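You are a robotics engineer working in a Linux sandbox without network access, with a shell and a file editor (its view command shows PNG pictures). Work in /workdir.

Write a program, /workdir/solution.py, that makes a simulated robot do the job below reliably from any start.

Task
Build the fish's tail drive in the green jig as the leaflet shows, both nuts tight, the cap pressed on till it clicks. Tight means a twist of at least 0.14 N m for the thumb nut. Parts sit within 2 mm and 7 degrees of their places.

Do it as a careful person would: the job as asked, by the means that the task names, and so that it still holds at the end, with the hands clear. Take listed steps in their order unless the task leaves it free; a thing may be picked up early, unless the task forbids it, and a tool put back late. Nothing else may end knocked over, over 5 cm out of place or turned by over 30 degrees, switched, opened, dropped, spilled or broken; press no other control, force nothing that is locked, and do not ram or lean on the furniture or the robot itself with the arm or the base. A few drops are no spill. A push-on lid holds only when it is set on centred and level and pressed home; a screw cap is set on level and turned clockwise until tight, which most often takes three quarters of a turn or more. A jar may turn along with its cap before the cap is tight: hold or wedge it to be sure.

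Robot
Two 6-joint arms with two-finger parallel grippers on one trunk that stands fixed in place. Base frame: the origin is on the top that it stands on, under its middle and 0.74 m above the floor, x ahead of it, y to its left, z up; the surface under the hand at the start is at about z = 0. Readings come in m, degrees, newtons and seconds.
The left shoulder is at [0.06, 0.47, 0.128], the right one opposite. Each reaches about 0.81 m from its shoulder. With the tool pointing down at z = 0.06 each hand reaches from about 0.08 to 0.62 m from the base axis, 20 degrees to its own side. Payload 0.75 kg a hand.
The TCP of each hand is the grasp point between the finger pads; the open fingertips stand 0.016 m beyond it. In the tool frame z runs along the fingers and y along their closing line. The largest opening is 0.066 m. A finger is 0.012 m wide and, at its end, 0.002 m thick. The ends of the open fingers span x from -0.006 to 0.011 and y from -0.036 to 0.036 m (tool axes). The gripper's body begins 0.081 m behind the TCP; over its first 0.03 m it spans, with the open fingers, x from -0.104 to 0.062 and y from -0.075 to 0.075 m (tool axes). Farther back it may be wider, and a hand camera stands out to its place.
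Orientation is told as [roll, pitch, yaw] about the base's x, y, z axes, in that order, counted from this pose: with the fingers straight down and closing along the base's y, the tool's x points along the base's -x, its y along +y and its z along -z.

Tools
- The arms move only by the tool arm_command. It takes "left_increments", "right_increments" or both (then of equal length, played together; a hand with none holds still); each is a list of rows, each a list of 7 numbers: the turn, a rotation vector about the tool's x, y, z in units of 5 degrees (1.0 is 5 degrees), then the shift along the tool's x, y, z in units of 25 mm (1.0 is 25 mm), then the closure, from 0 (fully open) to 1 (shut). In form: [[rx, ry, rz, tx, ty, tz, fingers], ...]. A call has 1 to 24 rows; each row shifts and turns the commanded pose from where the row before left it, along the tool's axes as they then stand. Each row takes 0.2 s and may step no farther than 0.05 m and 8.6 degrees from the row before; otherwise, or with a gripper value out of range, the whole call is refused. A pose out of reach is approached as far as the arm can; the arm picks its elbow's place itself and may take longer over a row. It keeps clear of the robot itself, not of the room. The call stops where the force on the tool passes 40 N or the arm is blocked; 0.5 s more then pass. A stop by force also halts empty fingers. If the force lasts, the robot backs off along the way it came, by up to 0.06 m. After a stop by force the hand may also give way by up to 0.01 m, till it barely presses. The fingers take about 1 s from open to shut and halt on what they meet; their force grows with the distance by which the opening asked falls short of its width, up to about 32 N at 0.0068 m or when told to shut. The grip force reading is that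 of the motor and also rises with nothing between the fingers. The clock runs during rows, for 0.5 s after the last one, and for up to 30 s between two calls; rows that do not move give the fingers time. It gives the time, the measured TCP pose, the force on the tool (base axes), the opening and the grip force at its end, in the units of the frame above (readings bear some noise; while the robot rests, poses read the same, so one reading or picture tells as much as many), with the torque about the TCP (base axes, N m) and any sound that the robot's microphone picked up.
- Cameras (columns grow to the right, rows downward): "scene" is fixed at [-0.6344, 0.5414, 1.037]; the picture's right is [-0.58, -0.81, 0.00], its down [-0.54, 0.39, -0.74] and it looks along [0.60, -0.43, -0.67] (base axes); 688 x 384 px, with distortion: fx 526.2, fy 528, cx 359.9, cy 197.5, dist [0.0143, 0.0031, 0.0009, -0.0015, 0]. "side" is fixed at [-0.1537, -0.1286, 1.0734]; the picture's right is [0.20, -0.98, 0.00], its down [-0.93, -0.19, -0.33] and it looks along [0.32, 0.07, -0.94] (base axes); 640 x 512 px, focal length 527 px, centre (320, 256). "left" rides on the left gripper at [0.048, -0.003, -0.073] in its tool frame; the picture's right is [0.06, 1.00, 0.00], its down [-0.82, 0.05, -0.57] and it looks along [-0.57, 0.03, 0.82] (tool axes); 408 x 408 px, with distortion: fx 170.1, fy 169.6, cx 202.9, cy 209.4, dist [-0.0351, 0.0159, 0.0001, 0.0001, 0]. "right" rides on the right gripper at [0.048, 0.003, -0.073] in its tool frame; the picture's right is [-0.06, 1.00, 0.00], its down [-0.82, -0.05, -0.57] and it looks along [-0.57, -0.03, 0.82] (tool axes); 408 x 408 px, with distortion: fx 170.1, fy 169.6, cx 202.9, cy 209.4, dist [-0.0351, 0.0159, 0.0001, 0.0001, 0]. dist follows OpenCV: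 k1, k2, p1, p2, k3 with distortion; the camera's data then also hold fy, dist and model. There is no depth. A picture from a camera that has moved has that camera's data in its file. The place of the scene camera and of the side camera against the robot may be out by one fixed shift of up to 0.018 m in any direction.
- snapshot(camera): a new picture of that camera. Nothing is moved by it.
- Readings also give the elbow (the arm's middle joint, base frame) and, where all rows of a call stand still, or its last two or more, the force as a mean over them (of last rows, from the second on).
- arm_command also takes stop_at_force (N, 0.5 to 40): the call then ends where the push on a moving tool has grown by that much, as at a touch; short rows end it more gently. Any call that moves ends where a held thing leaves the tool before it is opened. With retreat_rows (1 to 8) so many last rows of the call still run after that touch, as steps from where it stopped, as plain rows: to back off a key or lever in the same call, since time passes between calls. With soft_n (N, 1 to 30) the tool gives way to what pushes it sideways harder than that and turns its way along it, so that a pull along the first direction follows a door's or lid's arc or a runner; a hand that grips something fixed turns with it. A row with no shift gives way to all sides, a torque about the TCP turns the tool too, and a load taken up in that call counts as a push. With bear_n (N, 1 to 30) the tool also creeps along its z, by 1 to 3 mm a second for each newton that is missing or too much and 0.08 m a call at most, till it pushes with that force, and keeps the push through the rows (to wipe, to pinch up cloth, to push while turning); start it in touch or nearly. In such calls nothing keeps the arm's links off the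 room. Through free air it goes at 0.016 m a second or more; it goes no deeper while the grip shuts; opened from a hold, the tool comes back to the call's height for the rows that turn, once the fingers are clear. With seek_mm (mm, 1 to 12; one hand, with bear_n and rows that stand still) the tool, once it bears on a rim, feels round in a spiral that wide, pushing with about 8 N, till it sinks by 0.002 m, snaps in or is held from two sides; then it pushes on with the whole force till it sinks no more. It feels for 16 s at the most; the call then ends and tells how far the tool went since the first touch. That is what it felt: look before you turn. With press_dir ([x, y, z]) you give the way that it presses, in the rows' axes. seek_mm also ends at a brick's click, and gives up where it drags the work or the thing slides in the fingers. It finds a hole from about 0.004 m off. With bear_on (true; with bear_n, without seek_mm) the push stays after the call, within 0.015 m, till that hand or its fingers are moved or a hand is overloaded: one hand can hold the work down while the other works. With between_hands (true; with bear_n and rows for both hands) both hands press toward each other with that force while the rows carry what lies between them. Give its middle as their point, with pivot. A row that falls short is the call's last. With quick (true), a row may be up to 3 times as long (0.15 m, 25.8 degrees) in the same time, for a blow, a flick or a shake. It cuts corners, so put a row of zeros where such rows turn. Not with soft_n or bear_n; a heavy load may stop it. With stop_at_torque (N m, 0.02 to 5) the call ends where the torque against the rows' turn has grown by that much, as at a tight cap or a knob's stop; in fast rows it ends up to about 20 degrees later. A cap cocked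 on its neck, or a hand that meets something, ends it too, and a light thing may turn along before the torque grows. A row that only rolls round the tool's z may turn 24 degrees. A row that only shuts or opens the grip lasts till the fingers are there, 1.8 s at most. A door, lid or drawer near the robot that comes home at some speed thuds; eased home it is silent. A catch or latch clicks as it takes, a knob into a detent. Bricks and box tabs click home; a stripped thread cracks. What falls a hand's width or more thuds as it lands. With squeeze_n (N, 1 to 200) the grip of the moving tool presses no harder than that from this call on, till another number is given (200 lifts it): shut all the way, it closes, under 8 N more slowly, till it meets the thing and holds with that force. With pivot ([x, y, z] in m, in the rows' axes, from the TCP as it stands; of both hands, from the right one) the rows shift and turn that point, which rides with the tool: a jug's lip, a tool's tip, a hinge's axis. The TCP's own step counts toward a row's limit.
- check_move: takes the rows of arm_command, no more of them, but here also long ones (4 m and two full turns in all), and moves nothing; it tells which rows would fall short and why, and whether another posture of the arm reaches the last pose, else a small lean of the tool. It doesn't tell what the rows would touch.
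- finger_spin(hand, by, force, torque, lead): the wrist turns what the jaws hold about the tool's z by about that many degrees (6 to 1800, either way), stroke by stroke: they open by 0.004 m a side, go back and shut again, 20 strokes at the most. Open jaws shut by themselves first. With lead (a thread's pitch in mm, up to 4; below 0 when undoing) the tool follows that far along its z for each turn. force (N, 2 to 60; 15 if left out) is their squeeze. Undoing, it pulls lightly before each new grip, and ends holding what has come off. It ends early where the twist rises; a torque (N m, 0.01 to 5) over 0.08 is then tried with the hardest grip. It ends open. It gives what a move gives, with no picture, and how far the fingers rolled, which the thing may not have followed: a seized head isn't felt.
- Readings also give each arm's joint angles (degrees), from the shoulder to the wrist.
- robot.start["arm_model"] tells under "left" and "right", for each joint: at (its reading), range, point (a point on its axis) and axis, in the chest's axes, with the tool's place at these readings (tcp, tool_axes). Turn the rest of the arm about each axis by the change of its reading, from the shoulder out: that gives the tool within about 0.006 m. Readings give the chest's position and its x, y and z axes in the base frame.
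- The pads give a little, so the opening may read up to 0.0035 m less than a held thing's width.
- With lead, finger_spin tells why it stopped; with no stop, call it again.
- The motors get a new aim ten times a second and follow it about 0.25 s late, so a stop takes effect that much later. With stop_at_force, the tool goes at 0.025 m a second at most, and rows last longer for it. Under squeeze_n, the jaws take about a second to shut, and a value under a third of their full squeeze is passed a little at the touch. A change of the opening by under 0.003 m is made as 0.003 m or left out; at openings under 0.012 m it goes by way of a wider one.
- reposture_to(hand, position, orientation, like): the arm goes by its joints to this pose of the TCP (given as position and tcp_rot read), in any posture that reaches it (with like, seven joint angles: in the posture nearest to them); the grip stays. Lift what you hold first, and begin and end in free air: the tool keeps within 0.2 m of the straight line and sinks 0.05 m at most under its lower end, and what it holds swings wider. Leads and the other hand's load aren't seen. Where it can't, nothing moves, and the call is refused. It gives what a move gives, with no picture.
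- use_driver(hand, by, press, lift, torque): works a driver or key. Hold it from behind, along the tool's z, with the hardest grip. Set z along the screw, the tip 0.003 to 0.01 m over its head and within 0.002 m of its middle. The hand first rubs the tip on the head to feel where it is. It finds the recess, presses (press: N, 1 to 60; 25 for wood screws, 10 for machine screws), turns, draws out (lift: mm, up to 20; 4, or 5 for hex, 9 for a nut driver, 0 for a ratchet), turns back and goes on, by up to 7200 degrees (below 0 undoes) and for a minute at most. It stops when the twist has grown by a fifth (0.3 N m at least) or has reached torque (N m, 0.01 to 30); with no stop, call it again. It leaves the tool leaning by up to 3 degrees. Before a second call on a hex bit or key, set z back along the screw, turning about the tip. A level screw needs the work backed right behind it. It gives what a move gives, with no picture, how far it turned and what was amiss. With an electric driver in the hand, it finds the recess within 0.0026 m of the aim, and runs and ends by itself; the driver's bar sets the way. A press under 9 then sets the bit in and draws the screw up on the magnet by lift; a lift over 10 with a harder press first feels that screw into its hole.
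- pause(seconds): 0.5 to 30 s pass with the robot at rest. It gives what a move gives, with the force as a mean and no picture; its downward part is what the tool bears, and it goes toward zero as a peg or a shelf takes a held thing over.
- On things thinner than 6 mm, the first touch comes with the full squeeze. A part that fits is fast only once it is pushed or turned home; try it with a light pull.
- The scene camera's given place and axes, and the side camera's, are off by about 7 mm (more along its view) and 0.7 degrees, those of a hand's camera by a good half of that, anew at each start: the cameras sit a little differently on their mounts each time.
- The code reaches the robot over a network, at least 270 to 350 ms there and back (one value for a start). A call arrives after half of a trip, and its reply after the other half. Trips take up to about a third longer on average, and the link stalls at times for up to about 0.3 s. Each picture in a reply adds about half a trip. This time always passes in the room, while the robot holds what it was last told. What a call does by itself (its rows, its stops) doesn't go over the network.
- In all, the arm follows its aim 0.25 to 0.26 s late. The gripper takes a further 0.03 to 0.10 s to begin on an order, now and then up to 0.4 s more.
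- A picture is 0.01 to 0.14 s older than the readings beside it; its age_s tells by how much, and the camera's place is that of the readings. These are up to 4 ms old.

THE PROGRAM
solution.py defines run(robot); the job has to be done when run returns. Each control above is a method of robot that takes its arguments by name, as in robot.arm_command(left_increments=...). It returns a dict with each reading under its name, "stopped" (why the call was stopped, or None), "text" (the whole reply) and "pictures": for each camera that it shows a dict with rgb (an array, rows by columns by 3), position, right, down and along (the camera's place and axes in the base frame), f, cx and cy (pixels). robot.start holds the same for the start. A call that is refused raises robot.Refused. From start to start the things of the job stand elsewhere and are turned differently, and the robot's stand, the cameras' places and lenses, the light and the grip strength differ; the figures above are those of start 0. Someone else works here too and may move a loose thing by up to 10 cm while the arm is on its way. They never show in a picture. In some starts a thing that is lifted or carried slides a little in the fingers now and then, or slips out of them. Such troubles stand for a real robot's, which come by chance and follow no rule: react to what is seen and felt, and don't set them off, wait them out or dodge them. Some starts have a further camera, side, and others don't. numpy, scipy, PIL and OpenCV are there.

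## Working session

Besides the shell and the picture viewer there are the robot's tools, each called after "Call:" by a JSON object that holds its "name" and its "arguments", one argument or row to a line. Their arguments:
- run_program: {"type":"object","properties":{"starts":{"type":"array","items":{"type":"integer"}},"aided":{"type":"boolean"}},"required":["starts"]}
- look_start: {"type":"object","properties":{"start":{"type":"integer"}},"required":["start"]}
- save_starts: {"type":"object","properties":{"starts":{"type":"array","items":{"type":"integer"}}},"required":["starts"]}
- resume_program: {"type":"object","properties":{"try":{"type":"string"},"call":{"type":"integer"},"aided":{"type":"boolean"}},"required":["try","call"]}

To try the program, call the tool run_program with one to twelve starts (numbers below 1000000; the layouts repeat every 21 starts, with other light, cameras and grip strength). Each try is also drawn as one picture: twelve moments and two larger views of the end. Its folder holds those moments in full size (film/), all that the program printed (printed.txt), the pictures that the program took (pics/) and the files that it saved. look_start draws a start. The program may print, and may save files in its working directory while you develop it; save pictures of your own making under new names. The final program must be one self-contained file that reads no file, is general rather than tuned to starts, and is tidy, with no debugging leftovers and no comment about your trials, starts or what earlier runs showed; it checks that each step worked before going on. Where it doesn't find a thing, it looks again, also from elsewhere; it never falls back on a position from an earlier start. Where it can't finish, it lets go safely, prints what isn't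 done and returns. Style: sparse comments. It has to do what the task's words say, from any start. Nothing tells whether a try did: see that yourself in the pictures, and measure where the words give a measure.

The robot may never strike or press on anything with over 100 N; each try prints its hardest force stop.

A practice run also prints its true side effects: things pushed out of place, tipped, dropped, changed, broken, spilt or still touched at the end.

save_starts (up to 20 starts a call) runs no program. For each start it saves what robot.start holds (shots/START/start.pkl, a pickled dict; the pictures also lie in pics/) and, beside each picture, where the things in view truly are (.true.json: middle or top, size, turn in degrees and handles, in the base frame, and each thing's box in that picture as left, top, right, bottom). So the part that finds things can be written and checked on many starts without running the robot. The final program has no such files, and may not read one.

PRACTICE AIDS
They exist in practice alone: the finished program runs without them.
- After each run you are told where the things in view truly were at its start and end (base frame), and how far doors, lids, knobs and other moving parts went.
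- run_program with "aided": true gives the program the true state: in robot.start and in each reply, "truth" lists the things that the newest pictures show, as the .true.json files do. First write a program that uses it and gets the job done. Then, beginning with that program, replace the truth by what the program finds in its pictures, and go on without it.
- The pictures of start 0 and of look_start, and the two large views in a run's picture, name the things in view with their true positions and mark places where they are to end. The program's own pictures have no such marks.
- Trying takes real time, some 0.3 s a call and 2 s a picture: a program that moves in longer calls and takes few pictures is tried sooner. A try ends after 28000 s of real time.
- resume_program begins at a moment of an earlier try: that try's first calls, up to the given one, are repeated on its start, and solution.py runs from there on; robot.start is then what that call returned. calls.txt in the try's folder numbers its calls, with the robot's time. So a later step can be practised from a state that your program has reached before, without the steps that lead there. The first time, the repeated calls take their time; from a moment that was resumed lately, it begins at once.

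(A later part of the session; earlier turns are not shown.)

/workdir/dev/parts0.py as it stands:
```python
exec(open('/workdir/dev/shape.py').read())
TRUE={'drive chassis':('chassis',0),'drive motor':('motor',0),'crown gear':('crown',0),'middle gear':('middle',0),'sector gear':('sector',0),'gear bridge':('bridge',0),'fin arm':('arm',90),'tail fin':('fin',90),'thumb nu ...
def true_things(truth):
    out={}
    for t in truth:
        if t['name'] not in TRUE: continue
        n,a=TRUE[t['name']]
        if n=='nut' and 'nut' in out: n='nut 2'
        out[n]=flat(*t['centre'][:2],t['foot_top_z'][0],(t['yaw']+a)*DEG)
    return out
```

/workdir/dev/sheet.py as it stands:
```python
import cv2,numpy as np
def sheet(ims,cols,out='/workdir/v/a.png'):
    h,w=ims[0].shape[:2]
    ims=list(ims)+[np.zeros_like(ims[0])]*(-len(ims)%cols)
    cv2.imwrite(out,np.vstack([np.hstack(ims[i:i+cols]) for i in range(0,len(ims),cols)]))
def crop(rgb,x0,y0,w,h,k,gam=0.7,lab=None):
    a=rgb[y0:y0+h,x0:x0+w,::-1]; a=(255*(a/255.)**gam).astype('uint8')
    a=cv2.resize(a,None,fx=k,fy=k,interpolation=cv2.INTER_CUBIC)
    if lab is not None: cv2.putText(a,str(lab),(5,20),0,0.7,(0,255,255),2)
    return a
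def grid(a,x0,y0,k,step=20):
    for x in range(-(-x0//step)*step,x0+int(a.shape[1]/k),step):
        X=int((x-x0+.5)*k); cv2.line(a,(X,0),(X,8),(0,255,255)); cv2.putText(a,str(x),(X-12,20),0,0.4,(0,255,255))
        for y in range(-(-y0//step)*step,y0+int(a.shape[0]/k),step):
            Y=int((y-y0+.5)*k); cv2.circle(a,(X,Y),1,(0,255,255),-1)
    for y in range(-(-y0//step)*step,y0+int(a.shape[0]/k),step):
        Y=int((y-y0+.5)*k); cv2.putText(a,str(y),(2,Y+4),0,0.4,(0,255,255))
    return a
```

```bash
cd /workdir; cat src/f_chain.py src/g_arm.py src/h_sight.py
```

```text
# ---------------------------------------------------------------- kinematics

JOINTS = [0, 1, 3, 4, 5, 6]


def pointing_down(position, yaw):
    return pose(spin(yaw) @ DOWN, position)


def heading(T):
    return yaw_of(T[:3, :3] @ DOWN)


class Chain:
    def __init__(self, model, chest):
        self.rest = np.array(model['at'])[JOINTS] * DEG
        self.limits = np.array(model['range'])[JOINTS].T * DEG
        self.points = np.array(model['point'])[JOINTS] + [0, 0, chest[2]]
        self.axes = np.array(model['axis'])[JOINTS]
        self.axes /= np.linalg.norm(self.axes, axis=1)[:, None]
        u, _, vt = np.linalg.svd(np.array(model['tool_axes']).T)
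        self.end = pose(u @ vt, np.add(model['tcp'], [0, 0, chest[2]]))
        self.base = self.points[1]

    def links(self, q):
        """The tool's pose, and the direction and a point of each joint's axis."""
        R, t, axes, points = np.eye(3), np.zeros(3), [], []
        for axis, point, angle in zip(self.axes, self.points, q - self.rest):
            axes.append(R @ axis)
            points.append(R @ point + t)
            R = R @ turn(axis * angle)
            t = points[-1] - R @ point
        return pose(R, t) @ self.end, np.array(axes), np.array(points)

    def tool(self, q):
        return self.links(q)[0]

    def torques(self, q):
        """Gravity's torque on each joint."""
        T, axes, points = self.links(q)
        masses = [(1, 0.8, 0.3 * points[1] + 0.7 * points[2]), (2, 0.35, 0.5 * (points[2] + points[3])),
                  (3, 0.4, 0.5 * (points[3] + points[4])), (4, 0.8, 0.6 * points[4] + 0.4 * T[:3, 3])]
        levers = np.array([sum((m * (c - points[j]) for link, m, c in masses if link >= j), np.zeros(3))
                           for j in range(6)])
        return 9.81 * (axes[:, 1] * levers[:, 0] - axes[:, 0] * levers[:, 1])

    def refine(self, goal, q):
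        q = np.array(q, float)
        for _ in range(30):
            T, axes, points = self.links(q)
            error = np.r_[goal[:3, 3] - T[:3, 3], cv2.Rodrigues(goal[:3, :3] @ T[:3, :3].T)[0].ravel()]
            if norm(error) < 2e-5:
                return q
            J = np.vstack([np.cross(axes, T[:3, 3] - points).T, axes.T])
            step = np.linalg.solve(J.T @ J + 1e-7 * np.eye(6), J.T @ error)
            q += step * min(1, 0.5 / np.abs(step).max())
        return None

    def solve(self, goal, margin=3 * DEG):
        """Joint angles for a pose with the elbow up and the wrist bent down, or None."""
        wrist = goal[:3, 3] - norm(self.end[:3, 3] - self.points[4]) * goal[:3, 2] - self.base
        if norm(wrist) > norm(self.points[2] - self.base) + norm(self.points[4] - self.points[2]) - 0.008:
            return None
        q = np.array([np.arctan2(wrist[1], wrist[0]) * self.axes[0, 2], 0.2, 1.4, 0, 1.54, 0])
        x_axis = self.tool(q)[:3, :3].T @ goal[:3, 0]
        q[5] = np.arctan2(x_axis[1], x_axis[0]) * (self.axes[5] @ self.end[:3, 2])
        q = self.refine(goal, q)
        if q is None:
            return None
        q[5] = wrap(q[5])
        return q if self.allows(q, margin) and q[4] > 15 * DEG else None

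    def allows(self, q, margin=2 * DEG):
        return bool(np.all(q > self.limits[0] + margin) and np.all(q < self.limits[1] - margin))


# ---------------------------------------------------------------- arms

OPEN = 66 * MM
# Spread of an arm's errors: joint offsets, joint sag for each N m, and the tool's pose on the wrist.
ARM_ERRORS = np.r_[np.array([1.5, 1.5, 1.5, 3, 3, 3, 0.001, 0.1, 0.2, 0.7, 0.7, 0.001]) * DEG,
                   np.array([0.5, 0.4, 1.0]) * MM, np.full(3, 0.2 * DEG)]


class Trouble(Exception):
    """A step did not work out."""


class Arm:
    """Tracks the pose an arm was told to hold, and the pose at which its tool truly is."""

    def __init__(self, rig, hand):
        self.rig, self.hand = rig, hand
        start = rig.robot.start
        self.chain = Chain(start['arm_model'][hand], start['chest position'])
        self.errors, self.play = np.zeros(18), np.zeros((2, 6))
        self.take(start)
        self.mount, self.blur, self.table = inv(self.read) @ View(start['pictures'][hand]).given, 0.8, None
        self.closure, self.load = 1 - min(self.gap / OPEN, 1), None
        self.lose_aim()

    def take(self, reply):
        angles = Rotation.from_euler('xyz', reply[self.hand + '_tcp_rot'], degrees=True)
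        self.read = pose(angles.as_matrix() @ DOWN, reply[self.hand + '_position'])
        q = np.array(reply[self.hand + '_joint angles'])[JOINTS] * DEG
        exact = self.chain.refine(self.read, q)
        self.q = exact if exact is not None and np.abs(exact - q).max() < DEG else q
        self.gap = reply[self.hand + '_finger_gap']
        self.force = np.array(reply[self.hand + '_ft_force'])

    def true(self, q, errors=None):
        errors = self.errors if errors is None else errors
        return self.chain.tool(q + errors[:6] + errors[6:12] * self.chain.torques(q)) @ twist(errors[12:])

    @property
    def tool(self):
        return self.true(self.q)

    def joints(self, goal, near=None):
        """The readings at which the tool truly has that pose, or None."""
        goal = goal @ inv(twist(self.errors[12:]))
        q = self.chain.solve(goal) if near is None else self.chain.refine(goal, near + self.errors[:6])
        if q is None:
            return None
        q = q - self.errors[:6] - self.errors[6:12] * self.chain.torques(q)
        return q if self.chain.allows(q) else None

    def lag(self, q, direction):
        """How far each joint's aim leads its reading when it moves that way, or is best left at rest (0)."""
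        load = self.chain.torques(q)[1]
        middle = np.array([0, -0.12 - 0.125 * load, -0.45, 0, 0, 0]) * DEG + self.play.mean(0)
        width = np.array([0.14, 0.15 + 0.08 * abs(load), 0.42, 0.18, 0.22, 0.25]) * DEG
        return middle + direction * (width + (self.play[1] - self.play[0]) / 2)

    def lose_aim(self):
        self.aim_q = self.q + self.lag(self.q, 0)
        self.aim, self.synced = self.chain.tool(self.aim_q), False

    def sync(self):
        """Makes the aim known again; for free air only."""
        if not self.synced:
            self.aim_q = self.q + self.lag(self.q, 0)
            self.aim = self.chain.tool(self.aim_q)
            angles = Rotation.from_matrix(self.aim[:3, :3] @ DOWN).as_euler('xyz', degrees=True)
            self.rig.call('reposture_to', hand=self.hand, position=self.aim[:3, 3].tolist(),
                          orientation=angles.tolist(), like=np.insert(self.q / DEG, 2, 0).tolist())
            self.synced = True

    def rows(self, aims):
        rows, last = [], self.aim
        for q in aims:
            T = self.chain.tool(q)
            step = untwist(inv(last) @ T)
            rows.append([*(step[3:] / (5 * DEG)).tolist(), *(step[:3] / 0.025).tolist(), float(self.closure)])
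            last = T
        return rows

    def send(self, aims, **options):
        """One row for each set of joint aims."""
        for first in range(0, len(aims), 24):
            batch = aims[first:first + 24]
            reply = self.rig.call('arm_command', **{self.hand + '_increments': self.rows(batch)}, **options)
            fault = reply['stopped'] or next((key for key in reply if 'out of reach' in key), None)
            if fault:
                self.lose_aim()
                raise Trouble(f'the {self.hand} arm stopped: {fault}')
            self.aim_q, self.aim = batch[-1], self.chain.tool(batch[-1])

    def paced(self, aims, speed):
        """Rows along joint aims that start and end gently."""
        aims = np.array([self.aim_q, *aims])
        aims = np.concatenate([np.linspace(a, b, int(np.abs(b - a).max() / (4 * DEG)) + 2)[:-1]
                               for a, b in zip(aims, aims[1:])] + [aims[-1:]])
        tools = [self.chain.tool(q) for q in aims]
        steps = [untwist(inv(a) @ b) for a, b in zip(tools, tools[1:])]
        times = np.cumsum([0] + [max(norm(s[:3]) / (0.2 * speed), norm(s[3:]) / (7.5 * DEG), 1e-9) for s in steps])
        count = int(np.ceil(times[-1])) + (2 if times[-1] > 1 else 0)
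        paces = np.minimum(np.minimum(np.arange(count) + 1, count - np.arange(count)) * 0.36, 1)
        at = np.cumsum(paces) / paces.sum() * times[-1]
        return list(np.stack([np.interp(at, times, column) for column in aims.T], 1))

    def follow(self, path, speed=0.15):
        """Moves through joint readings, leading each joint by its play, and comes to rest."""
        aims, last = [], self.q
        for q in path:
            aims.append(q + self.lag(q, np.clip((q - last) / (0.1 * DEG), -1, 1)))
            last = q
        first = self.q + self.lag(self.q, np.clip((path[0] - self.q) / (0.3 * DEG), -1, 1))
        self.send([first] + self.paced([first] + aims, speed) + [aims[-1], last + self.lag(last, 0)])

    def line(self, goal):
        """Joint readings along a straight line to the goal, or None."""
        here, q, path = self.tool, self.q, []
        step = np.r_[goal[:3, 3] - here[:3, 3], turn_vector(goal[:3, :3] @ here[:3, :3].T)]
        count = int(max(norm(step[:3]) / 0.015, norm(step[3:]) / (5 * DEG))) + 1
        for part in np.arange(1, count + 1) / count:
            q = self.joints(pose(turn(step[3:] * part) @ here[:3, :3], here[:3, 3] + step[:3] * part), q)
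            if q is None:
                return None
            path.append(q)
        return path

    def straight(self, goal, speed=0.06):
        path = self.line(goal)
        if path is None:
            raise Trouble(f'out of the {self.hand} arm\'s reach')
        self.follow(path, speed)

    def miss(self, goal):
        here = self.tool
        return np.r_[goal[:3, 3] - here[:3, 3], turn_vector(goal[:3, :3] @ here[:3, :3].T)]

    def nudge(self, goal, slack):
        """One step of as few joints as will do; learns their play from what they did."""
        T, axes, points = self.chain.links(self.q)
        J = np.vstack([np.cross(axes, T[:3, 3] - points).T, axes.T]) / slack[:, None]
        miss = self.miss(goal) / slack
        # A joint that is moved at all lands some hundredths of a degree off.
        doubt = ((J * 0.045 * DEG) ** 2).sum(0)
        options = []
        for pick in range(1, 64):
            used = (pick >> np.arange(6)) & 1 > 0
            step = np.zeros(6)
            step[used] = np.linalg.lstsq(J[:, used], miss, rcond=None)[0]
            options.append((norm(J @ step - miss) ** 2 + (doubt + 0.01) @ used, pick, step))
        step = min(options)[2]
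        before, direction = self.q, np.sign(step)
        rest = before + step + self.lag(before, 0)
        push = before + step + self.lag(before, direction)
        if not direction[1]:
            # Changes of aim under a millimetre are ignored, unless they come with a larger one.
            push[1] += 0.25 * DEG
        self.send(self.paced([push], 0.03) + [push, push, rest])
        over = self.q - before - step
        stuck = np.abs(self.q - before) < 0.02 * DEG
        for j in np.flatnonzero(direction):
            change = np.clip(-0.8 * over[j], -0.15 * DEG, 0.15 * DEG) + stuck[j] * direction[j] * 0.04 * DEG
            side = int(direction[j] > 0)
            self.play[side, j] = np.clip(self.play[side, j] + change, -0.5 * DEG, 0.5 * DEG)

    def settle(self, goal, across=0.3 * MM, height=0.6 * MM, tilt=0.5 * DEG, yaw=0.5 * DEG, rounds=6):
        slack = np.array([across, across, height, tilt, tilt, yaw])
        for _ in range(rounds):
            if norm(self.miss(goal) / slack) < 1.2:
                return True
            self.nudge(goal, slack)
        return norm(self.miss(goal) / slack) < 1.2

    def set_gap(self, gap, **options):
        self.closure = float(np.clip(1 - gap / OPEN, 0, 1))
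        self.send([self.aim_q] * 2, **options)


class Rig:
    """The robot's two arms."""

    def __init__(self, robot):
        self.robot, self.reply = robot, robot.start
        self.arms = [Arm(self, hand) for hand in ('left', 'right')]

    def call(self, control, **arguments):
        try:
            self.reply = getattr(self.robot, control)(**arguments)
        except self.robot.Refused as refusal:
            raise Trouble(f'{control} was refused: {refusal}') from None
        for arm in self.arms:
            arm.take(self.reply)
        return self.reply

    def other(self, arm):
        return self.arms[arm is self.arms[0]]


# ---------------------------------------------------------------- sight

def doubt(across, height, tilt, yaw):
    return np.array([across * MM, across * MM, height * MM, tilt * DEG, tilt * DEG, yaw * DEG])


class Body:
    """Meshes that move as one. Its pose is in the base frame, or in the tool's while it is held."""

    def __init__(self, members, pose, sigma=None, held=False):
        self.members = members if isinstance(members, list) else [(members, np.eye(4))]
        self.pose, self.sigma, self.held = pose, sigma, held


def look(arm):
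    try:
        reply = arm.rig.robot.snapshot(camera=arm.hand)
    except arm.rig.robot.Refused as refusal:
        raise Trouble(f'no picture: {refusal}') from None
    view = View(reply['pictures'][arm.hand])
    view.arm, view.q, view.gap = arm, arm.q, arm.gap
    return register(view)


def register(view):
    """Gives the view what is known by now of its arm and camera."""
    arm = view.arm
    view.tool = arm.true(view.q)
    view.pose, view.blur = view.tool @ arm.mount, arm.blur
    if arm.table is not getattr(view, 'table', None):
        view.table, view.maps = arm.table, {}
    quads = np.concatenate([apply(T, mesh.faces) for mesh, T in zip(FINGERS, finger_poses(arm.mount, view.gap))])
    index, _ = raster(view, quads, (0, 0, view.w, view.h), 1)
    view.free = cv2.erode((index == 0).astype(np.float32), np.ones((5, 5), np.uint8))
    return view


def finger_poses(mount, gap):
    return [inv(mount) @ shift(y=side * gap / 2) for side in (1, -1)]


def calibrate_camera(arm, views):
    """Finds how the camera sits, and how sharp it is, from the fingers in its pictures."""
    sigma, nominal = doubt(3, 5, 0.35, 0.35), arm.mount

    def mount(x):
        return shift(*x[:3]) @ nominal @ pose(turn(x[3:]))

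    def likeness(x):
        return np.mean([match.share(0) + match.share(1) for match in (shot.match(x) for shot in shots)])

    shots = [Shot(view, FINGERS, lambda x, gap=view.gap: finger_poses(mount(x), gap), (0, 1), (0, 130, view.w, 270))
             for view in views]
    x = max((fit([shot], sigma, None, (16, 11, 7, 4, 2))[0] for shot in shots), key=likeness)
    x = fit(shots, sigma, x, (2, 1))[0]
    scores = {}
    for blur in (0.5, 0.75, 1.0, 1.3, 1.7):
        for view in views:
            view.blur = blur
        scores[blur] = likeness(x)
    arm.mount, arm.blur = mount(x), max(scores, key=scores.get)
    return scores[arm.blur] / 2


class Sighting:
    """Fits bodies, and the tool's own small error, to a view. Only the first `framed` bodies set the window."""

    def __init__(self, view, bodies, framed=1, tool=doubt(0.7, 0.7, 0.2, 0.2), coarse=(), scales=(2, 1)):
        self.view, self.bodies = view, bodies
        self.meshes = [mesh for body in bodies for mesh, _ in body.members] + FINGERS
        self.firsts = np.cumsum([0] + [len(body.members) for body in bodies])
        loose = [body for body in bodies if body.sigma is not None]
        self.slots = [7 + 6 * loose.index(body) if body in loose else None for body in bodies]
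        self.sigma = np.concatenate([tool, [1.5 * MM]] + [body.sigma for body in loose])
        self.shot = Shot(view, self.meshes, self.poses, range(self.firsts[framed]))
        self.x, self.H = np.zeros(len(self.sigma)), None
        if coarse:
            self.shot.view = painted(view, self.meshes[:self.firsts[framed]])
            self.refine(coarse)
            self.shot.view = view
        self.refine(scales)

    def refine(self, scales):
        self.x, self.H = fit([self.shot], self.sigma, self.x, scales)

    def placed(self, k, x=None):
        x = self.x if x is None else x
        slot = self.slots[k]
        return self.bodies[k].pose @ twist(x[slot:slot + 6]) if slot else self.bodies[k].pose

    def poses(self, x):
        mount = self.view.arm.mount
        eyes = inv(self.view.tool @ twist(x[:6]) @ mount), inv(mount)
        frames = [eyes[body.held] @ self.placed(k, x) for k, body in enumerate(self.bodies)]
        return [T @ local for T, body in zip(frames, self.bodies) for _, local in body.members] \
            + finger_poses(mount, self.view.gap + x[6])

    def seen(self, k=0):
        """The body's pose as this arm would have it from here."""
        return self.view.tool @ inv(self.view.tool @ twist(self.x[:6])) @ self.placed(k)

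    def share(self, k=0, member=0):
        return self.shot.last.share(self.firsts[k] + member) if self.shot.last else 0.0

    def spread(self, k=0):
        slot = self.slots[k]
        return np.sqrt(np.diag(np.linalg.inv(self.H + np.diag(self.sigma ** -2.0))))[slot:slot + 6]

    def tool_weight(self):
        """Whitens the error of the tool's pose as the picture alone tells it."""
        H = self.H + np.diag(np.r_[np.zeros(6), self.sigma[6:] ** -2.0])
        H = H[:6, :6] - H[:6, 6:] @ np.linalg.solve(H[6:, 6:], H[6:, :6])
        spread = np.linalg.inv(H / 4 + np.diag(doubt(50, 50, 10, 10) ** -2.0)) + np.diag(doubt(0.2, 0.2, 0.06, 0.06) ** 2)
        return np.linalg.inv(np.linalg.cholesky(spread))


def coarse_scales(view, body):
    mesh = body.members[0][0]
    where = (view.tool @ body.pose if body.held else body.pose)[:3, 3]
    size = norm(mesh.high - mesh.low) * view.f / norm(view.pose[:3, 3] - where)
    return sorted({int(np.clip(size / parts, 2, 12)) for parts in (18, 36)}, reverse=True)


class Calibration:
    """The arms' errors and the jig's pose, from all sightings of the jig."""

    def __init__(self, arms, jig):
        self.arms, self.first, self.jig = arms, jig, jig
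        self.x, self.records = np.zeros(3 + 18 * len(arms)), {}
        self.sigma = np.r_[0.05, 0.05, 0.3, np.tile(ARM_ERRORS, len(arms))]
        self.spread = np.diag(self.sigma ** 2)

    def add(self, sighting, jig):
        """Takes a sighting in which the jig was held fixed at that pose."""
        view = sighting.view
        self.records[view.arm.hand, view.q.tobytes()] = \
            view.arm, view.q, inv(jig) @ view.tool @ twist(sighting.x[:6]), sighting.tool_weight()

    def slots(self, arm):
        return np.r_[:3, 3 + 18 * self.arms.index(arm) + np.arange(18)]

    def in_jig(self, arm, q, x):
        return inv(self.first @ flat(x[0], x[1], 0, x[2])) @ arm.true(q, x[3:])

    def solve(self, rounds=3):
        for _ in range(rounds):
            H, g = np.diag(self.sigma ** -2.0), -self.x / self.sigma ** 2
            for arm, q, T, weight in self.records.values():
                slots = self.slots(arm)
                r, J = jacobian(lambda x: weight @ untwist(inv(T) @ self.in_jig(arm, q, x)), self.x[slots])
                trust = 1 / (1 + r @ r / 12)
                H[np.ix_(slots, slots)] += trust * J.T @ J
                g[slots] -= trust * J.T @ r
            self.spread = np.linalg.inv(H)
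            self.x = self.x + self.spread @ g
        self.jig = self.first @ flat(self.x[0], self.x[1], 0, self.x[2])
        for arm in self.arms:
            arm.errors = self.x[self.slots(arm)[3:]]

    def tool_doubt(self, arm, q):
        """How far the tool may be from where it is reckoned, against the jig."""
        slots = self.slots(arm)
        T = self.in_jig(arm, q, self.x[slots])
        J = jacobian(lambda x: untwist(inv(T) @ self.in_jig(arm, q, x)), self.x[slots])[1]
        return np.hypot(np.sqrt(np.diag(J @ self.spread[np.ix_(slots, slots)] @ J.T)), doubt(0.4, 0.4, 0.15, 0.15))


def blobs(view, paint, height):
    """Outlines on a level at that height of the patches of one paint."""
    mask = (paint_map(view, paint) * view.free > 0.5).astype(np.uint8)
    count, labels = cv2.connectedComponents(cv2.morphologyEx(mask, cv2.MORPH_CLOSE, np.ones((3, 3), np.uint8)))
    v, u = np.nonzero(labels)
    rays = np.c_[(u - view.cx) / view.f, (v - view.cy) / view.f, np.ones(len(u))] @ view.pose[:3, :3].T
    fall = -rays[:, 2] / np.linalg.norm(rays, axis=1)
    depth = (view.pose[2, 3] - height) / np.maximum(-rays[:, 2], 1e-3)
    spots, areas = view.pose[:2, 3] + rays[:, :2] * depth[:, None], (depth / view.f) ** 2 / np.maximum(-rays[:, 2], 1e-3)
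    order = np.argsort(labels[v, u], kind='stable')
    for k in np.split(order, np.flatnonzero(np.diff(labels[v, u][order])) + 1):
        if len(k) >= 4 and fall[k].mean() > 0.5:
            yield spots[k], areas[k].sum()


def visible(view, body):
    """The part of a body that lies in the picture and is not hidden by the fingers."""
    local = apply(inv(view.pose) @ body.pose, body.members[0][0].cloud)
    u, v = view.project(local).round().clip(-1, 9999).astype(int).T
    inside = (local[:, 2] > 0.02) & (u >= 0) & (v >= 0) & (u < view.w) & (v < view.h)
    return view.free[v[inside], u[inside]].sum() / len(local)
```

```bash
cd /workdir; cat src/i_space.py src/j_survey.py dev/harness.py dev/lib.py
```

```text
# ---------------------------------------------------------------- free space

FLOOR = 0.068
TIP = 15.8 * MM
# Rails, hand camera, rear bracket and wrist, as corners in the tool frame.
HAND = [(-32, -77, -112, 32, 77, -79), (25, -15, -100, 63, 15, -62), (-106, -28, -170, -20, 28, -92),
        (-35, -35, -230, 35, 35, -110)]
FINGER = [(-4.5, 0, 8, 10, 5, 16), (-8, 0, -2, 12, 9.5, 8), (-13, 0, -16, 15, 16, -2), (-21, 0, -38, 19, 26, -16),
          (-26, 4, -84, 28, 26, -38)]


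def column(x, y, radius, z0, z1):
    return np.concatenate([lift(circle(radius, 14, x, y), z) for z in np.arange(z0, z1 + 0.001, 0.015)])


def box_distance(points, low, high):
    outside = np.maximum(np.maximum(low[:, None] - points, points - high[:, None]), 0)
    return np.sqrt((outside ** 2).sum(2).min()) if len(points) else 1.0


def line_distance(points, a, b):
    along = np.clip((points - a) @ (b - a) / ((b - a) @ (b - a)), 0, 1)
    return np.sqrt(((points - a - along[:, None] * (b - a)) ** 2).sum(1).min())


class Space:
    """Clearance of one arm, with its jaws at some gap and what they hold, from a cloud of obstacles."""

    def __init__(self, arm, clouds, gap, load=None):
        self.arm, self.load = arm, load
        other = arm.rig.other(arm)
        T, _, joints = other.chain.links(other.q)
        limbs = [np.linspace(a, b, 12) for a, b in zip(joints[1:], [*joints[2:], T[:3, 3]])]
        self.limbs = np.concatenate(limbs)
        post = [column(0, 0, 0.05, 0, 0.03), column(0, 0, 0.025, 0.045, 0.55)]
        self.points = np.concatenate([*post, *clouds])
        self.tall = self.points[self.points[:, 2] > 0.08]
        self.foot = column(*arm.chain.base[:2], 0.07, 0, 0.15)
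        fingers = np.array(FINGER) * MM + np.array([0, 1, 0, 0, 1, 0]) * gap / 2
        boxes = np.concatenate([np.array(HAND) * MM, fingers, fingers[:, [0, 4, 2, 3, 1, 5]] * [1, -1, 1, 1, -1, 1]])
        self.low, self.high = boxes[:, :3], boxes[:, 3:]

    def clearance(self, q):
        T, _, joints = self.arm.chain.links(q + self.arm.errors[:6])
        local = apply(inv(T), np.concatenate([self.points, self.foot]))
        near = local[(np.abs(local[:, :2]) < 0.16).all(1) & (local[:, 2] < 0.06)]
        gaps = [box_distance(near, self.low, self.high),
                box_distance(apply(inv(T), self.limbs), self.low, self.high) - 0.11,
                line_distance(self.tall, joints[1], joints[2]) - 0.055,
                line_distance(self.tall, joints[2], joints[4]) - 0.035]
        if self.load:
            mesh, grip = self.load
            gaps.append(box_distance(apply(inv(grip), local), mesh.low[None], mesh.high[None]))
        return min(gaps)

    def lowest(self, T):
        ends = [apply(T, [[0, 0.04, TIP], [0, -0.04, TIP]])]
        if self.load:
            ends.append(apply(T @ self.load[1], self.load[0].points))
        return np.concatenate(ends)[:, 2].min()

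    def passable(self, q0, q1, margin, floor):
        count = int(np.abs((q1 - q0) * [0.5, 0.5, 0.4, 0.2, 0.2, 0.12]).sum() / 0.015) + 1
        parts = (np.arange(count) + 1) / count
        return all(self.clearance(q) > margin and self.lowest(self.arm.true(q)) > floor
                   for q in (q0 + (q1 - q0) * part for part in parts[np.argsort(parts * 7.3 % 1)]))

    def route(self, q0, q1, margin=0.02):
        """Joint readings that lead from q0 to q1 round the obstacles, or None."""
        margin = min(margin, 0.85 * self.clearance(q0), 0.85 * self.clearance(q1))
        floor = min(FLOOR, *(self.lowest(self.arm.true(q)) for q in (q0, q1))) - 0.006
        if self.passable(q0, q1, margin, floor):
            return [q1]
        weight = np.array([0.5, 0.4, 0.3, 0.2, 0.2, 0.06])
        random = np.random.default_rng(0)
        trees = [([q0], [-1]), ([q1], [-1])]
        for attempt in range(700):
            q = self.waypoint(q0, q1, random, min(1.0, 0.25 + attempt / 150))
            if q is None or self.clearance(q) < margin:
                continue
            joined = []
            for nodes, parents in trees:
                order = np.argsort([norm((q - node) * weight) for node in nodes])
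                parent = next((k for k in order[:3] if self.passable(nodes[k], q, margin, floor)), None)
                if parent is not None:
                    nodes.append(q)
                    parents.append(parent)
                    joined.append(len(nodes) - 1)
            if len(joined) == 2:
                halves = []
                for (nodes, parents), k in zip(trees, joined):
                    halves.append([])
                    while k >= 0:
                        halves[-1].append(nodes[k])
                        k = parents[k]
                return self.shortened(halves[0][::-1] + halves[1][1:], margin, floor)
        return None

    def waypoint(self, q0, q1, random, stray):
        part = random.choice([0.0, 1.0, random.random(), random.random()])
        q = q0 + (q1 - q0) * part
        q[5] += random.normal() * stray
        T = self.arm.true(q)
        place = T[:3, 3] + np.r_[random.normal(size=2) * 0.1 * stray, random.random() * 0.25 * stray ** 0.5]
        q = self.arm.joints(pointing_down(place, heading(T)), q)
        return q if q is not None and place[2] < 0.32 and q[2] > 0.2 and q[4] > 0.3 else None

    def shortened(self, path, margin, floor):
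        kept = [0]
        while kept[-1] < len(path) - 1:
            kept.append(next(k for k in range(len(path) - 1, kept[-1], -1)
                             if k == kept[-1] + 1 or self.passable(path[kept[-1]], path[k], margin, floor)))
        return [path[k] for k in kept[1:]]

    def above(self, T):
        """That pose, lifted to the height for travel."""
        return shift(z=max(FLOOR - self.lowest(T), 0)) @ T

    def go(self, goal, speed=0.15):
        """Up, across and down to a pose."""
        arm = self.arm
        over = self.above(goal)
        q1 = arm.joints(over)
        if q1 is None:
            raise Trouble(f'out of the {arm.hand} arm\'s reach')
        if self.lowest(arm.tool) < FLOOR - 0.008:
            arm.straight(self.above(arm.tool))
        arm.sync()
        path = self.route(arm.q, q1)
        if path is None:
            raise Trouble(f'no way for the {arm.hand} arm')
        for q in path:
            arm.follow([q], speed)
        if over[2, 3] > goal[2, 3] + MM:
            arm.straight(goal)


# ---------------------------------------------------------------- survey

# Places and headings, for the left arm, from which its half of the table is looked at.
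STATIONS = [(0.22, 0.39, -90), (0.31, 0.30, -20), (0.22, 0.24, -90), (0.09, 0.22, -175), (0.20, 0.10, -110),
            (0.28, 0.12, 20)]
HIGH = 0.24


class Table:
    """Knows where things are, and moves the arms among them."""

    def __init__(self, robot):
        self.rig = Rig(robot)
        self.arms = self.rig.arms
        self.things, self.views, self.calibration = {}, [], None

    def side(self, arm):
        return np.sign(arm.chain.base[1])

    def space(self, arm, gap=None, without=()):
        clouds = [apply(T, MESH[name.split()[0]].cloud) for name, T in self.things.items()
                  if name not in without and not (arm.load and arm.load[0] == name)]
        load = arm.load and (MESH[arm.load[0].split()[0]], arm.load[1])
        return Space(arm, clouds, arm.gap if gap is None else gap, load)

    def park(self, arm):
        home = pointing_down(arm.chain.base + [0.2, 0, 0.13], 0)
        if norm(arm.tool[:3, 3] - home[:3, 3]) > 0.03:
            self.space(arm).go(home, 0.2)

    def use(self, arm):
        self.park(self.rig.other(arm))
        return arm

    def tour(self, arm, stations):
        views = []
        for x, y, yaw in stations:
            goal = pointing_down((x, self.side(arm) * y, HIGH), self.side(arm) * yaw * DEG)
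            self.space(arm).go(goal, 0.2)
            views.append(look(arm))
        self.views += views
        return views

    def find_jig(self, view):
        mesh, best = MESH['jig'], None
        for spots, area in blobs(view, 'green', 0.01):
            if 0.005 < area < 0.025 and norm(spots.mean(0)) < 0.36:
                long = np.linalg.eigh(np.cov(spots.T))[1][:, 1]
                guess = flat(*spots.mean(0), 0, np.arctan2(long[1], long[0]))
                sighting = self.sight_jig(view, search(view, mesh, guess, 0.03, 60 * DEG)[0][1], doubt(15, 15, 3, 3))
                if sighting and (not best or sighting.share() > best.share()):
                    best = sighting
        return best

    def sight_jig(self, view, T, sigma):
        body = Body(MESH['jig'], T)
        if visible(view, body) < 0.45:
            return None
        sighting = Sighting(view, [body], tool=sigma, coarse=coarse_scales(view, body), scales=(3, 2, 1))
        return sighting if sighting.share() > 0.5 else None

    def calibrate_by(self, view):
        """Adds a view of the empty jig to the calibration."""
        known = self.calibration
        sigma = known and known.tool_doubt(view.arm, view.q)
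        if known and norm(sigma[3:]) < 1.5 * DEG:
            sighting = self.sight_jig(register(view), known.jig, 3 * sigma)
        else:
            sighting = self.find_jig(register(view))
        if sighting:
            jig = sighting.bodies[0].pose
            self.calibration = known = known or Calibration(self.arms, jig)
            known.add(sighting, jig @ flat(0, 0, 0, np.pi * (abs(wrap(yaw_of(jig) - yaw_of(known.jig))) > np.pi / 2)))
            known.solve()
            self.things['jig'] = known.jig
        return sighting

    def survey(self):
        for arm in self.arms:
            arm.sync()
            self.space(arm).go(shift(z=HIGH - arm.tool[2, 3]) @ arm.tool)
        for arm in self.arms[::-1]:
            views = self.tour(self.use(arm), STATIONS)
            calibrate_camera(arm, views[:4])
            arm.table = table_tone([register(view) for view in views])
            for view in views[::-1]:
                self.calibrate_by(view)

    def circle_jig(self, arm):
        """Close looks at the jig with the wrist turned many ways."""
        jig = self.things['jig'][:3, 3]
        toward = np.arctan2(*(jig - arm.chain.base)[1::-1])
        for angle, z in ((-140, 0.15), (-70, 0.11), (0, 0.14), (70, 0.11), (140, 0.15)):
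            yaw = toward + angle * DEG
            goal = pointing_down(jig + spin(yaw) @ [0.01, 0, z], yaw)
            q, space = arm.joints(goal), self.space(arm)
            if q is not None and space.clearance(q) > 0.025:
                space.go(goal)
                self.views.append(look(arm))
                self.calibrate_by(self.views[-1])
# dev logging around the real code
exec(open('/workdir/dev/lib.py').read()); exec(open('/workdir/dev/parts0.py').read())
U=np.r_[[1e3]*3,[1/DEG]*3]
LOG=[]; NOTE=['']; CALLS=[0]
class Spy:
    def __init__(s,robot): s.r=robot; s.start=robot.start; s.Refused=robot.Refused; s.truth=robot.start.get('truth'); s.time=robot.start['time']
    def __getattr__(s,name):
        f=getattr(s.r,name)
        def call(**kw):
            CALLS[0]+=1
            r=f(**kw)
            if name=='snapshot': s.picture=r['pictures'][kw['camera']]; s.truth=r.get('truth') or s.truth
            s.time=r.get('time',s.time)
            return r
        return call
_look=look
def look(arm):
    v=_look(arm); r=arm.rig.robot; v.n=len(LOG)
    LOG.append(dict(pic=r.picture,hand=arm.hand,q=arm.q,gap=arm.gap,truth=r.truth,note=NOTE[0],call=CALLS[0],load=arm.load)); return v
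def draw(s,name=None,k=2):
    v=s.view; a=overlay(v,list(zip(s.meshes,s.poses(s.x))),(0,0,408,408),k,0.7,'%d %s'%(v.n,NOTE[0]),0.45)
    cv2.imwrite(name or 'ov_%03d.jpg'%v.n,a)
def dump(job):
    pickle.dump(dict(log=LOG,moves=MOVES,start=job.rig.robot.start,arms={a.hand:dict(errors=a.errors,mount=a.mount,blur=a.blur,table=a.table) for a in job.arms},things=job.things),open('log.pkl','wb'))
def save_state(job,name):
    c=job.calibration
    st=dict(arms=[{k:v for k,v in vars(a).items() if k!='rig'} for a in job.arms],
            job={k:v for k,v in vars(job).items() if k not in('rig','arms','views','calibration') and not callable(v)},
            cal={**{k:v for k,v in vars(c).items() if k not in('arms','records')},'records':{k:(v[0].hand,*v[1:]) for k,v in c.records.items()}})
    for a in st['arms']: a['chain']=vars(a['chain'])
    st['start']=job.rig.robot.start; st['call']=CALLS[0]
    pickle.dump(st,open('state_%s.pkl'%name,'wb')); print('STATE',name,'call',CALLS[0],'t=%.0f'%job.rig.robot.time)
def load_state(job,path):
    st=pickle.load(open(path,'rb'))
    for a,d in zip(job.arms,st['arms']):
        d=dict(d); vars(a.chain).update(d.pop('chain')); vars(a).update(d); a.take(job.rig.robot.start)
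    vars(job).update(st['job']); c=job.calibration=Calibration(job.arms,st['cal']['first']); vars(c).update(st['cal'])
    c.records={k:(job.arms[v[0]=='right'],*v[1:]) for k,v in c.records.items()}
def resume(robot,run,name,cls=None):
    import os
    d=glob.glob('/workdir/runs/%s_*'%run)[0]; spy=Spy.__new__(Spy); spy.r=robot; spy.Refused=robot.Refused; spy.time=0
    st=pickle.load(open(d+'/state_%s.pkl'%name,'rb'))
    spy.start=dict(st.get('start') or pickle.load(open(d+'/log.pkl','rb'))['start']); spy.truth=spy.start.get('truth')
    CALLS[0]=st.get('call',55)
    r=spy.pause(seconds=.5); spy.start.update({k:v for k,v in r.items() if k not in('pictures','truth','arm_model')})
    job=(cls or Table)(spy); load_state(job,d+'/state_%s.pkl'%name); return job
MOVES=[]
_send=Arm.send
def send(self,aims,**kw):
    q0=self.q
    try: _send(self,aims,**kw)
    finally: MOVES.append(dict(hand=self.hand,aims=np.array(aims),q0=q0,q=self.q,force=self.force,note=NOTE[0],call=CALLS[0],torque=self.rig.reply.get(self.hand+'_moment')))
Arm.send=send
import glob,pickle,sys,time,inspect
sys.path.insert(0,'/workdir/dev')
from sheet import *
for _f in sorted(glob.glob('/workdir/src/*.py')): exec(compile(open(_f).read(),_f,'exec'))
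np.set_printoptions(precision=2,suppress=True,linewidth=200)
def snaps(run): return [l for l in pickle.load(open(sorted(glob.glob('/workdir/runs/%s*/log.pkl'%run))[0],'rb'))['log'] if l['tag']=='snap']
def truth_pose(l,name,near=None):
    c=[t for t in l['truth'] if t['name']==name]
    if near is not None: c.sort(key=lambda t:norm(np.array(t['centre'][:2])-near))
    t=c[0]; return flat(t['centre'][0],t['centre'][1],t['foot_top_z'][0],t['yaw']*DEG)
def overlay(view,bodies,window,k=4,gam=0.6,lab=None,alpha=0.6):
    x0,y0,w,h=window
    a=crop(view.rgb.clip(0,255),x0,y0,w,h,k,gam,lab)
    quads=np.concatenate([apply(T,m.faces) for m,T in bodies])
    idx,_=raster(view,quads,window,k)
    labs=np.r_[0,np.concatenate([1+1000*i+np.argmax(m.shading>0.999,1) for i,(m,T) in enumerate(bodies)])][idx]
    e=np.zeros(idx.shape,bool); e[:,:-1]|=labs[:,:-1]!=labs[:,1:]; e[:-1]|=labs[:-1]!=labs[1:]
    a[e]=(a[e]*(1-alpha)+alpha*np.array([0,255,255])).astype('uint8')
    return a
```

```bash
cd /workdir; cat dev/exp1.py; cat runs/025_start46/printed.txt; ls runs/025_start46 runs/015_start46; cat dev/data2.py
```

```text
# first physical trials
PAD=3.4*MM
# seat in the chassis, fingertips' place in the part, width, height at which it first meets something
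PARTS={'chassis':((0,0,0,0),(0,0,2),52,5.5),'crown':((-12.5,0,4,0),(0,0,5.8),10.5,12.2),'motor':((-40.9,0,4,0),(-4.9,0,3),20,7.7),
 'middle':((7.5,0,10.9,0),(0,0,5.8),10.5,12.8),'sector':((34.5,0,18.5,0),(0,0,7),12.6,10.2),'bridge':((0,0,28.9,0),(0,0,0),24,23.3),
 'nut':((-71,0,35,0),(0,0,5),21,12),'nut 2':((71,0,35,0),(0,0,5),21,12),'arm':((34.5,0,36.3,90),(0,0,1.5),16,16),'cap':((34.5,0,45,0),(0,0,3),14,7.3)}
def mesh_of(n): return MESH[n.split()[0]]
def seat(n): s=PARTS[n][0]; return flat(s[0]*MM,s[1]*MM,s[2]*MM,s[3]*DEG)
def hold(n,yaw):
    return shift(*np.array(PARTS[n][1])*MM)@pose(spin(yaw)@DOWN)@shift(0 if 'nut' in n else -PAD,0,-TIP)
def level(T): return flat(*T[:3,3],yaw_of(T))
def P(*a): print(*a,flush=True)
def phase(view,bodies,k,period,**kw):
    s=Sighting(view,bodies,**kw)
    if period:
        e=np.eye(len(s.x))[s.slots[k]+5]; w=s.shot.frame(s.x)
        s.x=s.x+e*max(np.arange(-2,3)*period/5,key=lambda a:s.shot.match(s.x+a*e,1,w).gain()); s.refine((1,))
    return s
PERIOD={'crown':2*np.pi/28,'middle':2*np.pi/32}
def sight_loose(job,a,n,wide=True):
    v=look(a); T=job.things[n]; m=mesh_of(n)
    if wide: T=search(v,m,T,0.012,0 if n in('crown','middle','nut','nut 2','cap') else 24*DEG)[0][1]
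    b=Body(m,T,doubt(3,.7,.3,10))
    s=phase(v,[b],0,PERIOD.get(n),coarse=coarse_scales(v,b) if wide else (),tool=doubt(.1,.1,.2,.1)); draw(s)
    P(' loose',n,'pic',v.n,'share %.2f'%s.share(),'moved',untwist(inv(job.things[n])@s.seen())*U)
    job.things[n]=level(s.seen()); return s
def pick(job,a,n,yaw,squeeze=200):
    NOTE[0]=n; job.use(a); w=PARTS[n][2]*MM; m=mesh_of(n); H=hold(n,yaw)
    a.sync(); a.set_gap(min(w+0.02,OPEN))
    up=m.high[2]-PARTS[n][1][2]*MM+0.012
    job.space(a).go(shift(z=up)@job.things[n]@H)
    T0=job.things[n]; sight_loose(job,a,n)
    if n in PERIOD or n in('nut','nut 2','cap'): H=flat(0,0,0,yaw_of(T0)-yaw_of(job.things[n]))@H
    g=job.things[n]@H
    a.straight(shift(z=.008)@g); a.straight(g); P(' at grasp, miss',a.miss(g)*U)
    sight_loose(job,a,n,False); g=job.things[n]@H; P(' miss',a.miss(g)*U)
    q0=a.tool; a.set_gap(0,squeeze_n=squeeze); a.send([a.aim_q]*3)
    P(' closed gap %.1f'%(a.gap*1e3),'force',job.rig.reply[a.hand+'_gripper_force'],'tool moved',a.miss(q0)*U)
    G=inv(a.tool)@job.things[n]; G[1,3]=0; a.load=(n,G)
    a.straight(shift(z=.02)@a.tool); sight_held(job,a)
def sight_held(job,a):
    n,G=a.load; v=look(a); b=Body(mesh_of(n),G,doubt(1.5,1,3,5),True)
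    s=phase(v,[b],0,PERIOD.get(n),scales=(3,2,1)); draw(s)
    P(' held',n,'pic',v.n,'share %.2f'%s.share(),'change',s.x[7:13]*U,'sd',s.spread()*U,'gap',v.gap*1e3,s.x[6]*1e3,'in tool',s.placed(0)[:3,3]*1e3,'tilt %.1f'%(tilt_of(a.tool@s.placed(0))/DEG))
    a.load=(n,s.placed(0))
def built(job): return [(mesh_of(k),inv(job.things['chassis'])@job.things[k]) for k in job.done]
def sight_work(job,a):
    n,G=a.load; v=look(a)
    bodies=[Body(mesh_of(n),G,doubt(.7,.7,1.5,2),True)]+([Body(built(job),job.things['chassis'],doubt(.5,.3,.1,.3))] if job.done else [])+[Body(MESH['jig'],job.things['jig'])]
    s=Sighting(v,bodies,len(bodies),tool=doubt(1.5,1.5,.4,.4),scales=(3,2,1)); draw(s)
    P(' work',n,'pic',v.n,'shares',np.array([s.share(k) for k in range(len(bodies))]),'tool',s.x[:6]*U,'held',s.x[7:13]*U,'chassis',job.done and s.x[13:19]*U)
    a.load=(n,s.placed(0)); return s
def target(job,s,n):
    return s.seen(1)@(shift(z=.010)@flat(0,0,0,np.pi) if n=='chassis' else seat(n))
def part_miss(a,T): return untwist(inv(T)@a.tool@a.load[1])*U
def hover(job,a,yaw=None):
    n,G=a.load
    T=job.things['jig']@shift(z=.010)@flat(0,0,0,np.pi) if n=='chassis' else job.things['chassis']@seat(n)
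    if yaw is not None: T=T@flat(0,0,0,yaw-heading(T@inv(G)))
    job.space(a).go(shift(z=PARTS[n][3]*MM+.006)@T@inv(G))
    s=sight_work(job,a); T=target(job,s,n)
    if yaw is not None: T=T@flat(0,0,0,yaw-heading(T@inv(a.load[1])))
    P(' hover miss',part_miss(a,T)); return T
def release(job,a,T):
    n=a.load[0]; job.things[n]=a.tool@a.load[1]; a.set_gap(min(a.gap+.012,OPEN),squeeze_n=200); a.load=None
    a.straight(shift(z=.035)@a.tool)
    v=look(a); others=[Body(built(job),job.things['chassis'],doubt(.5,.3,.1,.3))] if job.done else []
    s=phase(v,[Body(mesh_of(n),job.things[n],doubt(1.5,1.5,2,5))]+others+[Body(MESH['jig'],job.things['jig'])],0,PERIOD.get(n),framed=2+len(others),tool=doubt(1.5,1.5,.4,.4),scales=(3,2,1)); draw(s)
    base=s.placed(1)@(seat(n) if others else shift(z=.010)@flat(0,0,0,np.pi))
    P(' placed',n,'pic',v.n,'share %.2f'%s.share(),'off',untwist(inv(base)@s.placed(0))*U)
    job.things[n]=job.things['chassis']@inv(s.placed(1))@s.placed(0) if others else level(s.placed(0)); job.done.append(n)
    for t in job.rig.robot.truth:
        if TRUE.get(t['name'],[0])[0]==n.split()[0]: P('   truth',t['centre'],t['yaw'],t['tilt'],t['foot_top_z'])
def lower(job,a,T,over=1.5,off=(0,0)):
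    n,G=a.load; g=shift(off[0]*MM,off[1]*MM,0)@T@inv(G)
    a.straight(shift(z=(PARTS[n][3]+2)*MM)@g); P('  above',part_miss(a,T))
    a.straight(shift(z=(PARTS[n][3]-4)*MM)@g,.02); P('  entry',part_miss(a,T),a.force)
    if part_miss(a,T)[2]>PARTS[n][3]-2: return False
    a.straight(shift(z=-over*MM)@g,.03); P('  down ',part_miss(a,T),a.force)
    return True

def wmiss(a,T): return np.r_[((a.tool@a.load[1])[:3,3]-T[:3,3])*1e3]
def raw(a,rows,**kw):
    r=a.rig.call('arm_command',**{a.hand+'_increments':[[*x,a.closure] for x in rows]},**kw); a.lose_aim(); return r
def feel(a,rows=3,**kw):
    t=a.rig.robot.time
    r=a.rig.call('arm_command',**{a.hand+'_increments':[[0]*6+[a.closure]]*rows if isinstance(rows,int) else [[*x,a.closure] for x in rows]},**kw)
    a.lose_aim()
    went=next((v for k,v in r.items() if 'since the first touch' in k),None)
    return '%.1fs'%(a.rig.robot.time-t),(r['stopped'] or '')[27:100],went and np.array(went)*1e3,r.get(a.hand+'_mean force'),[k for k in r if 'sound' in k or 'hear' in k]
def quiet(f,*a,**k):
    global P
    p=P; P=lambda *a:None
    try: return f(*a,**k)
    finally: P=p
def insert(job,a,T,seek=True,bear=3):
    n,G=a.load; g=T@inv(G); e=PARTS[n][3]
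    for k in range(3):
        a.straight(shift(z=(e+3)*MM)@g,.03); m=wmiss(a,T); P('  above',m,part_miss(a,T)[3:])
        if norm(m[:2])<.7: break
    a.straight(shift(z=(e-3.5)*MM)@g,.02); m=wmiss(a,T); P('  entry',m,a.force)
    if m[2]>e-1.5:
        if not seek: return False
        P('  seek',feel(a,bear_n=bear,seek_mm=3),wmiss(a,T))
    else:
        a.straight(shift(z=-1.5*MM)@g,.03); P('  down ',wmiss(a,T),a.force)
    return wmiss(a,T)[2]<2
def rel(job,n,world): return world*DEG-yaw_of(job.things[n])
def radial(a,T): return np.arctan2(*(T[:3,3]-a.chain.base)[1::-1])/DEG
pre asked [ 0.  0. 15.] [0. 0. 0.] got [-0.48 -0.03  8.6  -0.3  -0.8   0.  ]
.0049 asked [0.   0.   2.94] [0. 0. 0.] got [ 0.46  0.17  2.39  0.   -0.1  -0.  ]
.0049 asked [0.   0.   2.94] [0. 0. 0.] got [-0.06  0.    1.9  -0.1  -0.   -0.  ]
.0151 asked [0.   0.   9.06] [0. 0. 0.] got [-0.32  0.2   8.71 -0.   -0.1  -0.  ]
.0249 asked [0.   0.   7.47] [0. 0. 0.] got [ 0.34 -0.24  7.29  0.    0.1   0.  ]
.0251 asked [0.   0.   7.53] [0. 0. 0.] got [-0.84  0.35  7.32 -0.   -0.1  -0.  ]
.0449 asked [0.   0.   8.98] [0. 0. 0.] got [ 0.09 -0.02  9.2   0.    0.    0.  ]
.0451 asked [0.   0.   9.02] [0. 0. 0.] got [ 0.08 -0.02  8.7   0.    0.    0.  ]
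one .02 asked [0.  0.  0.5] [0. 0. 0.] got [ 0.11 -0.01  0.3   0.    0.    0.  ]
one .02 asked [0.  0.  0.5] [0. 0. 0.] got [ 0.41 -0.03  0.69  0.    0.    0.  ]
one .02 asked [0.  0.  0.5] [0. 0. 0.] got [-0.09  0.01  0.4   0.    0.    0.  ]
one .02 asked [0.  0.  0.5] [0. 0. 0.] got [ 0.1  -0.11  0.4   0.    0.    0.  ]
one .03 asked [0.   0.   0.75] [0. 0. 0.] got [ 0.01 -0.    0.4   0.    0.    0.  ]
one .03 asked [0.   0.   0.75] [0. 0. 0.] got [-0.37  0.02  1.21  0.    0.    0.  ]
one .03 asked [0.   0.   0.75] [0. 0. 0.] got [ 0.21 -0.02  0.4   0.    0.    0.  ]
one .03 asked [0.   0.   0.75] [0. 0. 0.] got [-0.18 -0.09  1.1   0.    0.    0.  ]
pre asked [0. 5. 0.] [0. 0. 0.] got [1.17 3.12 1.99 0.1  0.2  0.  ]
y .0049 asked [0.   2.94 0.  ] [0. 0. 0.] got [1.2  2.32 1.68 0.1  0.3  0.1 ]
y .0151 asked [0.   9.06 0.  ] [0. 0. 0.] got [1.   9.35 0.69 0.   0.2  0.  ]
y .0249 asked [ 0.   14.94  0.  ] [0. 0. 0.] got [-0.16 14.35 -0.8  -0.   -0.1  -0.  ]
one y .02 asked [0.  0.5 0. ] [0. 0. 0.] got [-0.17  0.31  0.4   0.1  -0.   -0.  ]
one y .02 asked [0.  0.5 0. ] [0. 0. 0.] got [ 0.07  0.9   0.1  -0.1   0.    0.  ]
one y .02 asked [0.  0.5 0. ] [0. 0. 0.] got [-0.09  0.11 -0.1   0.    0.    0.  ]
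one y .02 asked [0.  0.5 0. ] [0. 0. 0.] got [-0.06  0.51 -0.1   0.    0.    0.  ]
pre asked [0. 0. 0.] [0. 0. 2.] got [-0.19  0.11  0.2   0.02  0.    1.9 ]
r .0049 asked [0. 0. 0.] [0.   0.   0.59] got [ 0.12  0.19 -0.3   0.21  0.3   0.7 ]
r .0049 asked [0. 0. 0.] [0.   0.   0.59] got [-0.35  0.44  0.1   0.   -0.1   0.4 ]
r .0151 asked [0. 0. 0.] [0.   0.   1.81] got [-0.37  0.25  0.1  -0.09  0.    1.6 ]
r .0249 asked [0. 0. 0.] [0.   0.   2.99] got [-0.53  0.49  0.4  -0.08 -0.2   2.7 ]
runs/015_start46:
calls.txt
film
film.png
log.pkl
ov_000.jpg
ov_002.jpg
ov_003.jpg
ov_004.jpg
ov_006.jpg
ov_007.jpg
ov_008.jpg
ov_009.jpg
ov_010.jpg
ov_011.jpg
ov_012.jpg
ov_013.jpg
ov_014.jpg
ov_015.jpg
ov_016.jpg
ov_017.jpg
ov_018.jpg
ov_019.jpg
ov_020.jpg
ov_021.jpg
pics
printed.txt
solution.py
state_cal.pkl

runs/025_start46:
calls.txt
film
film.png
log.pkl
pics
printed.txt
solution.py
exec(open('/workdir/dev/lib.py').read()); exec(open('/workdir/dev/parts0.py').read())
import os,types
U=np.r_[[1e3]*3,[1/DEG]*3]
class FakeRig:
    def __init__(s,start): s.robot=types.SimpleNamespace(start=start); s.arms=[Arm(s,h) for h in('left','right')]
    def other(s,a): return s.arms[a is s.arms[0]]
def load2(run):
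    D=pickle.load(open(sorted(glob.glob('/workdir/runs/%s*/log.pkl'%run))[0],'rb')); rig=FakeRig(D['start'])
    for a in rig.arms: vars(a).update(D['arms'][a.hand])
    for n,l in enumerate(D['log']):
        v=View(l['pic']); v.arm=rig.arms[l['hand']=='right']; v.q=l['q']; v.gap=l['gap']; v.n=n; l['v']=register(v)
    D['rig']=rig
    return D
def save(name,p):
    f='/workdir/dev/dims.pkl'; d=pickle.load(open(f,'rb')) if os.path.exists(f) else {}
    d[name]=p; pickle.dump(d,open(f,'wb'))
def make_shots(L,meshes,guess,sweep=24*DEG,reach=0.01,sigma=None,scales=(2,1),rel=None,coarse=(3,),scan=None):
    shots=[]
    for l in L:
        v=l['v']; g=guess(l); sc,T=search(v,meshes[0],g,reach,sweep)[0]
        T0=inv(v.pose)@T; R=rel or [np.eye(4)]*len(meshes); fg=list(zip(FINGERS,finger_poses(v.arm.mount,v.gap)))
        s=dict(view=v,l=l,T0=T0,x=np.zeros(6),sigma=sigma,bodies=lambda m,x,T0=T0,fg=fg:[(k,T0@twist(x)@r) for k,r in zip(m,R)]+fg,framed=range(len(meshes)))
        sh=Shot(v,meshes+FINGERS,lambda x:[T for _,T in s['bodies'](meshes,x)])
        sh.view=painted(v,meshes); x,H=fit([sh],sigma,None,coarse); sh.view=v
        if scan is not None:
            w=sh.frame(x); e=np.eye(6)[5]; gains=[sh.match(x+a*e,1,w).gain() for a in scan]; x=x+scan[int(np.argmax(gains))]*e
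        s['x'],H=fit([sh],sigma,x,scales); W=T@twist(s['x']); print(v.n,'%.2f'%sc,W[:3,3]*1e3,'%.1f'%(yaw_of(W)/DEG),s['x']*U,'%.2f'%sh.last.share(0))
        shots.append(s)
    return shots
```

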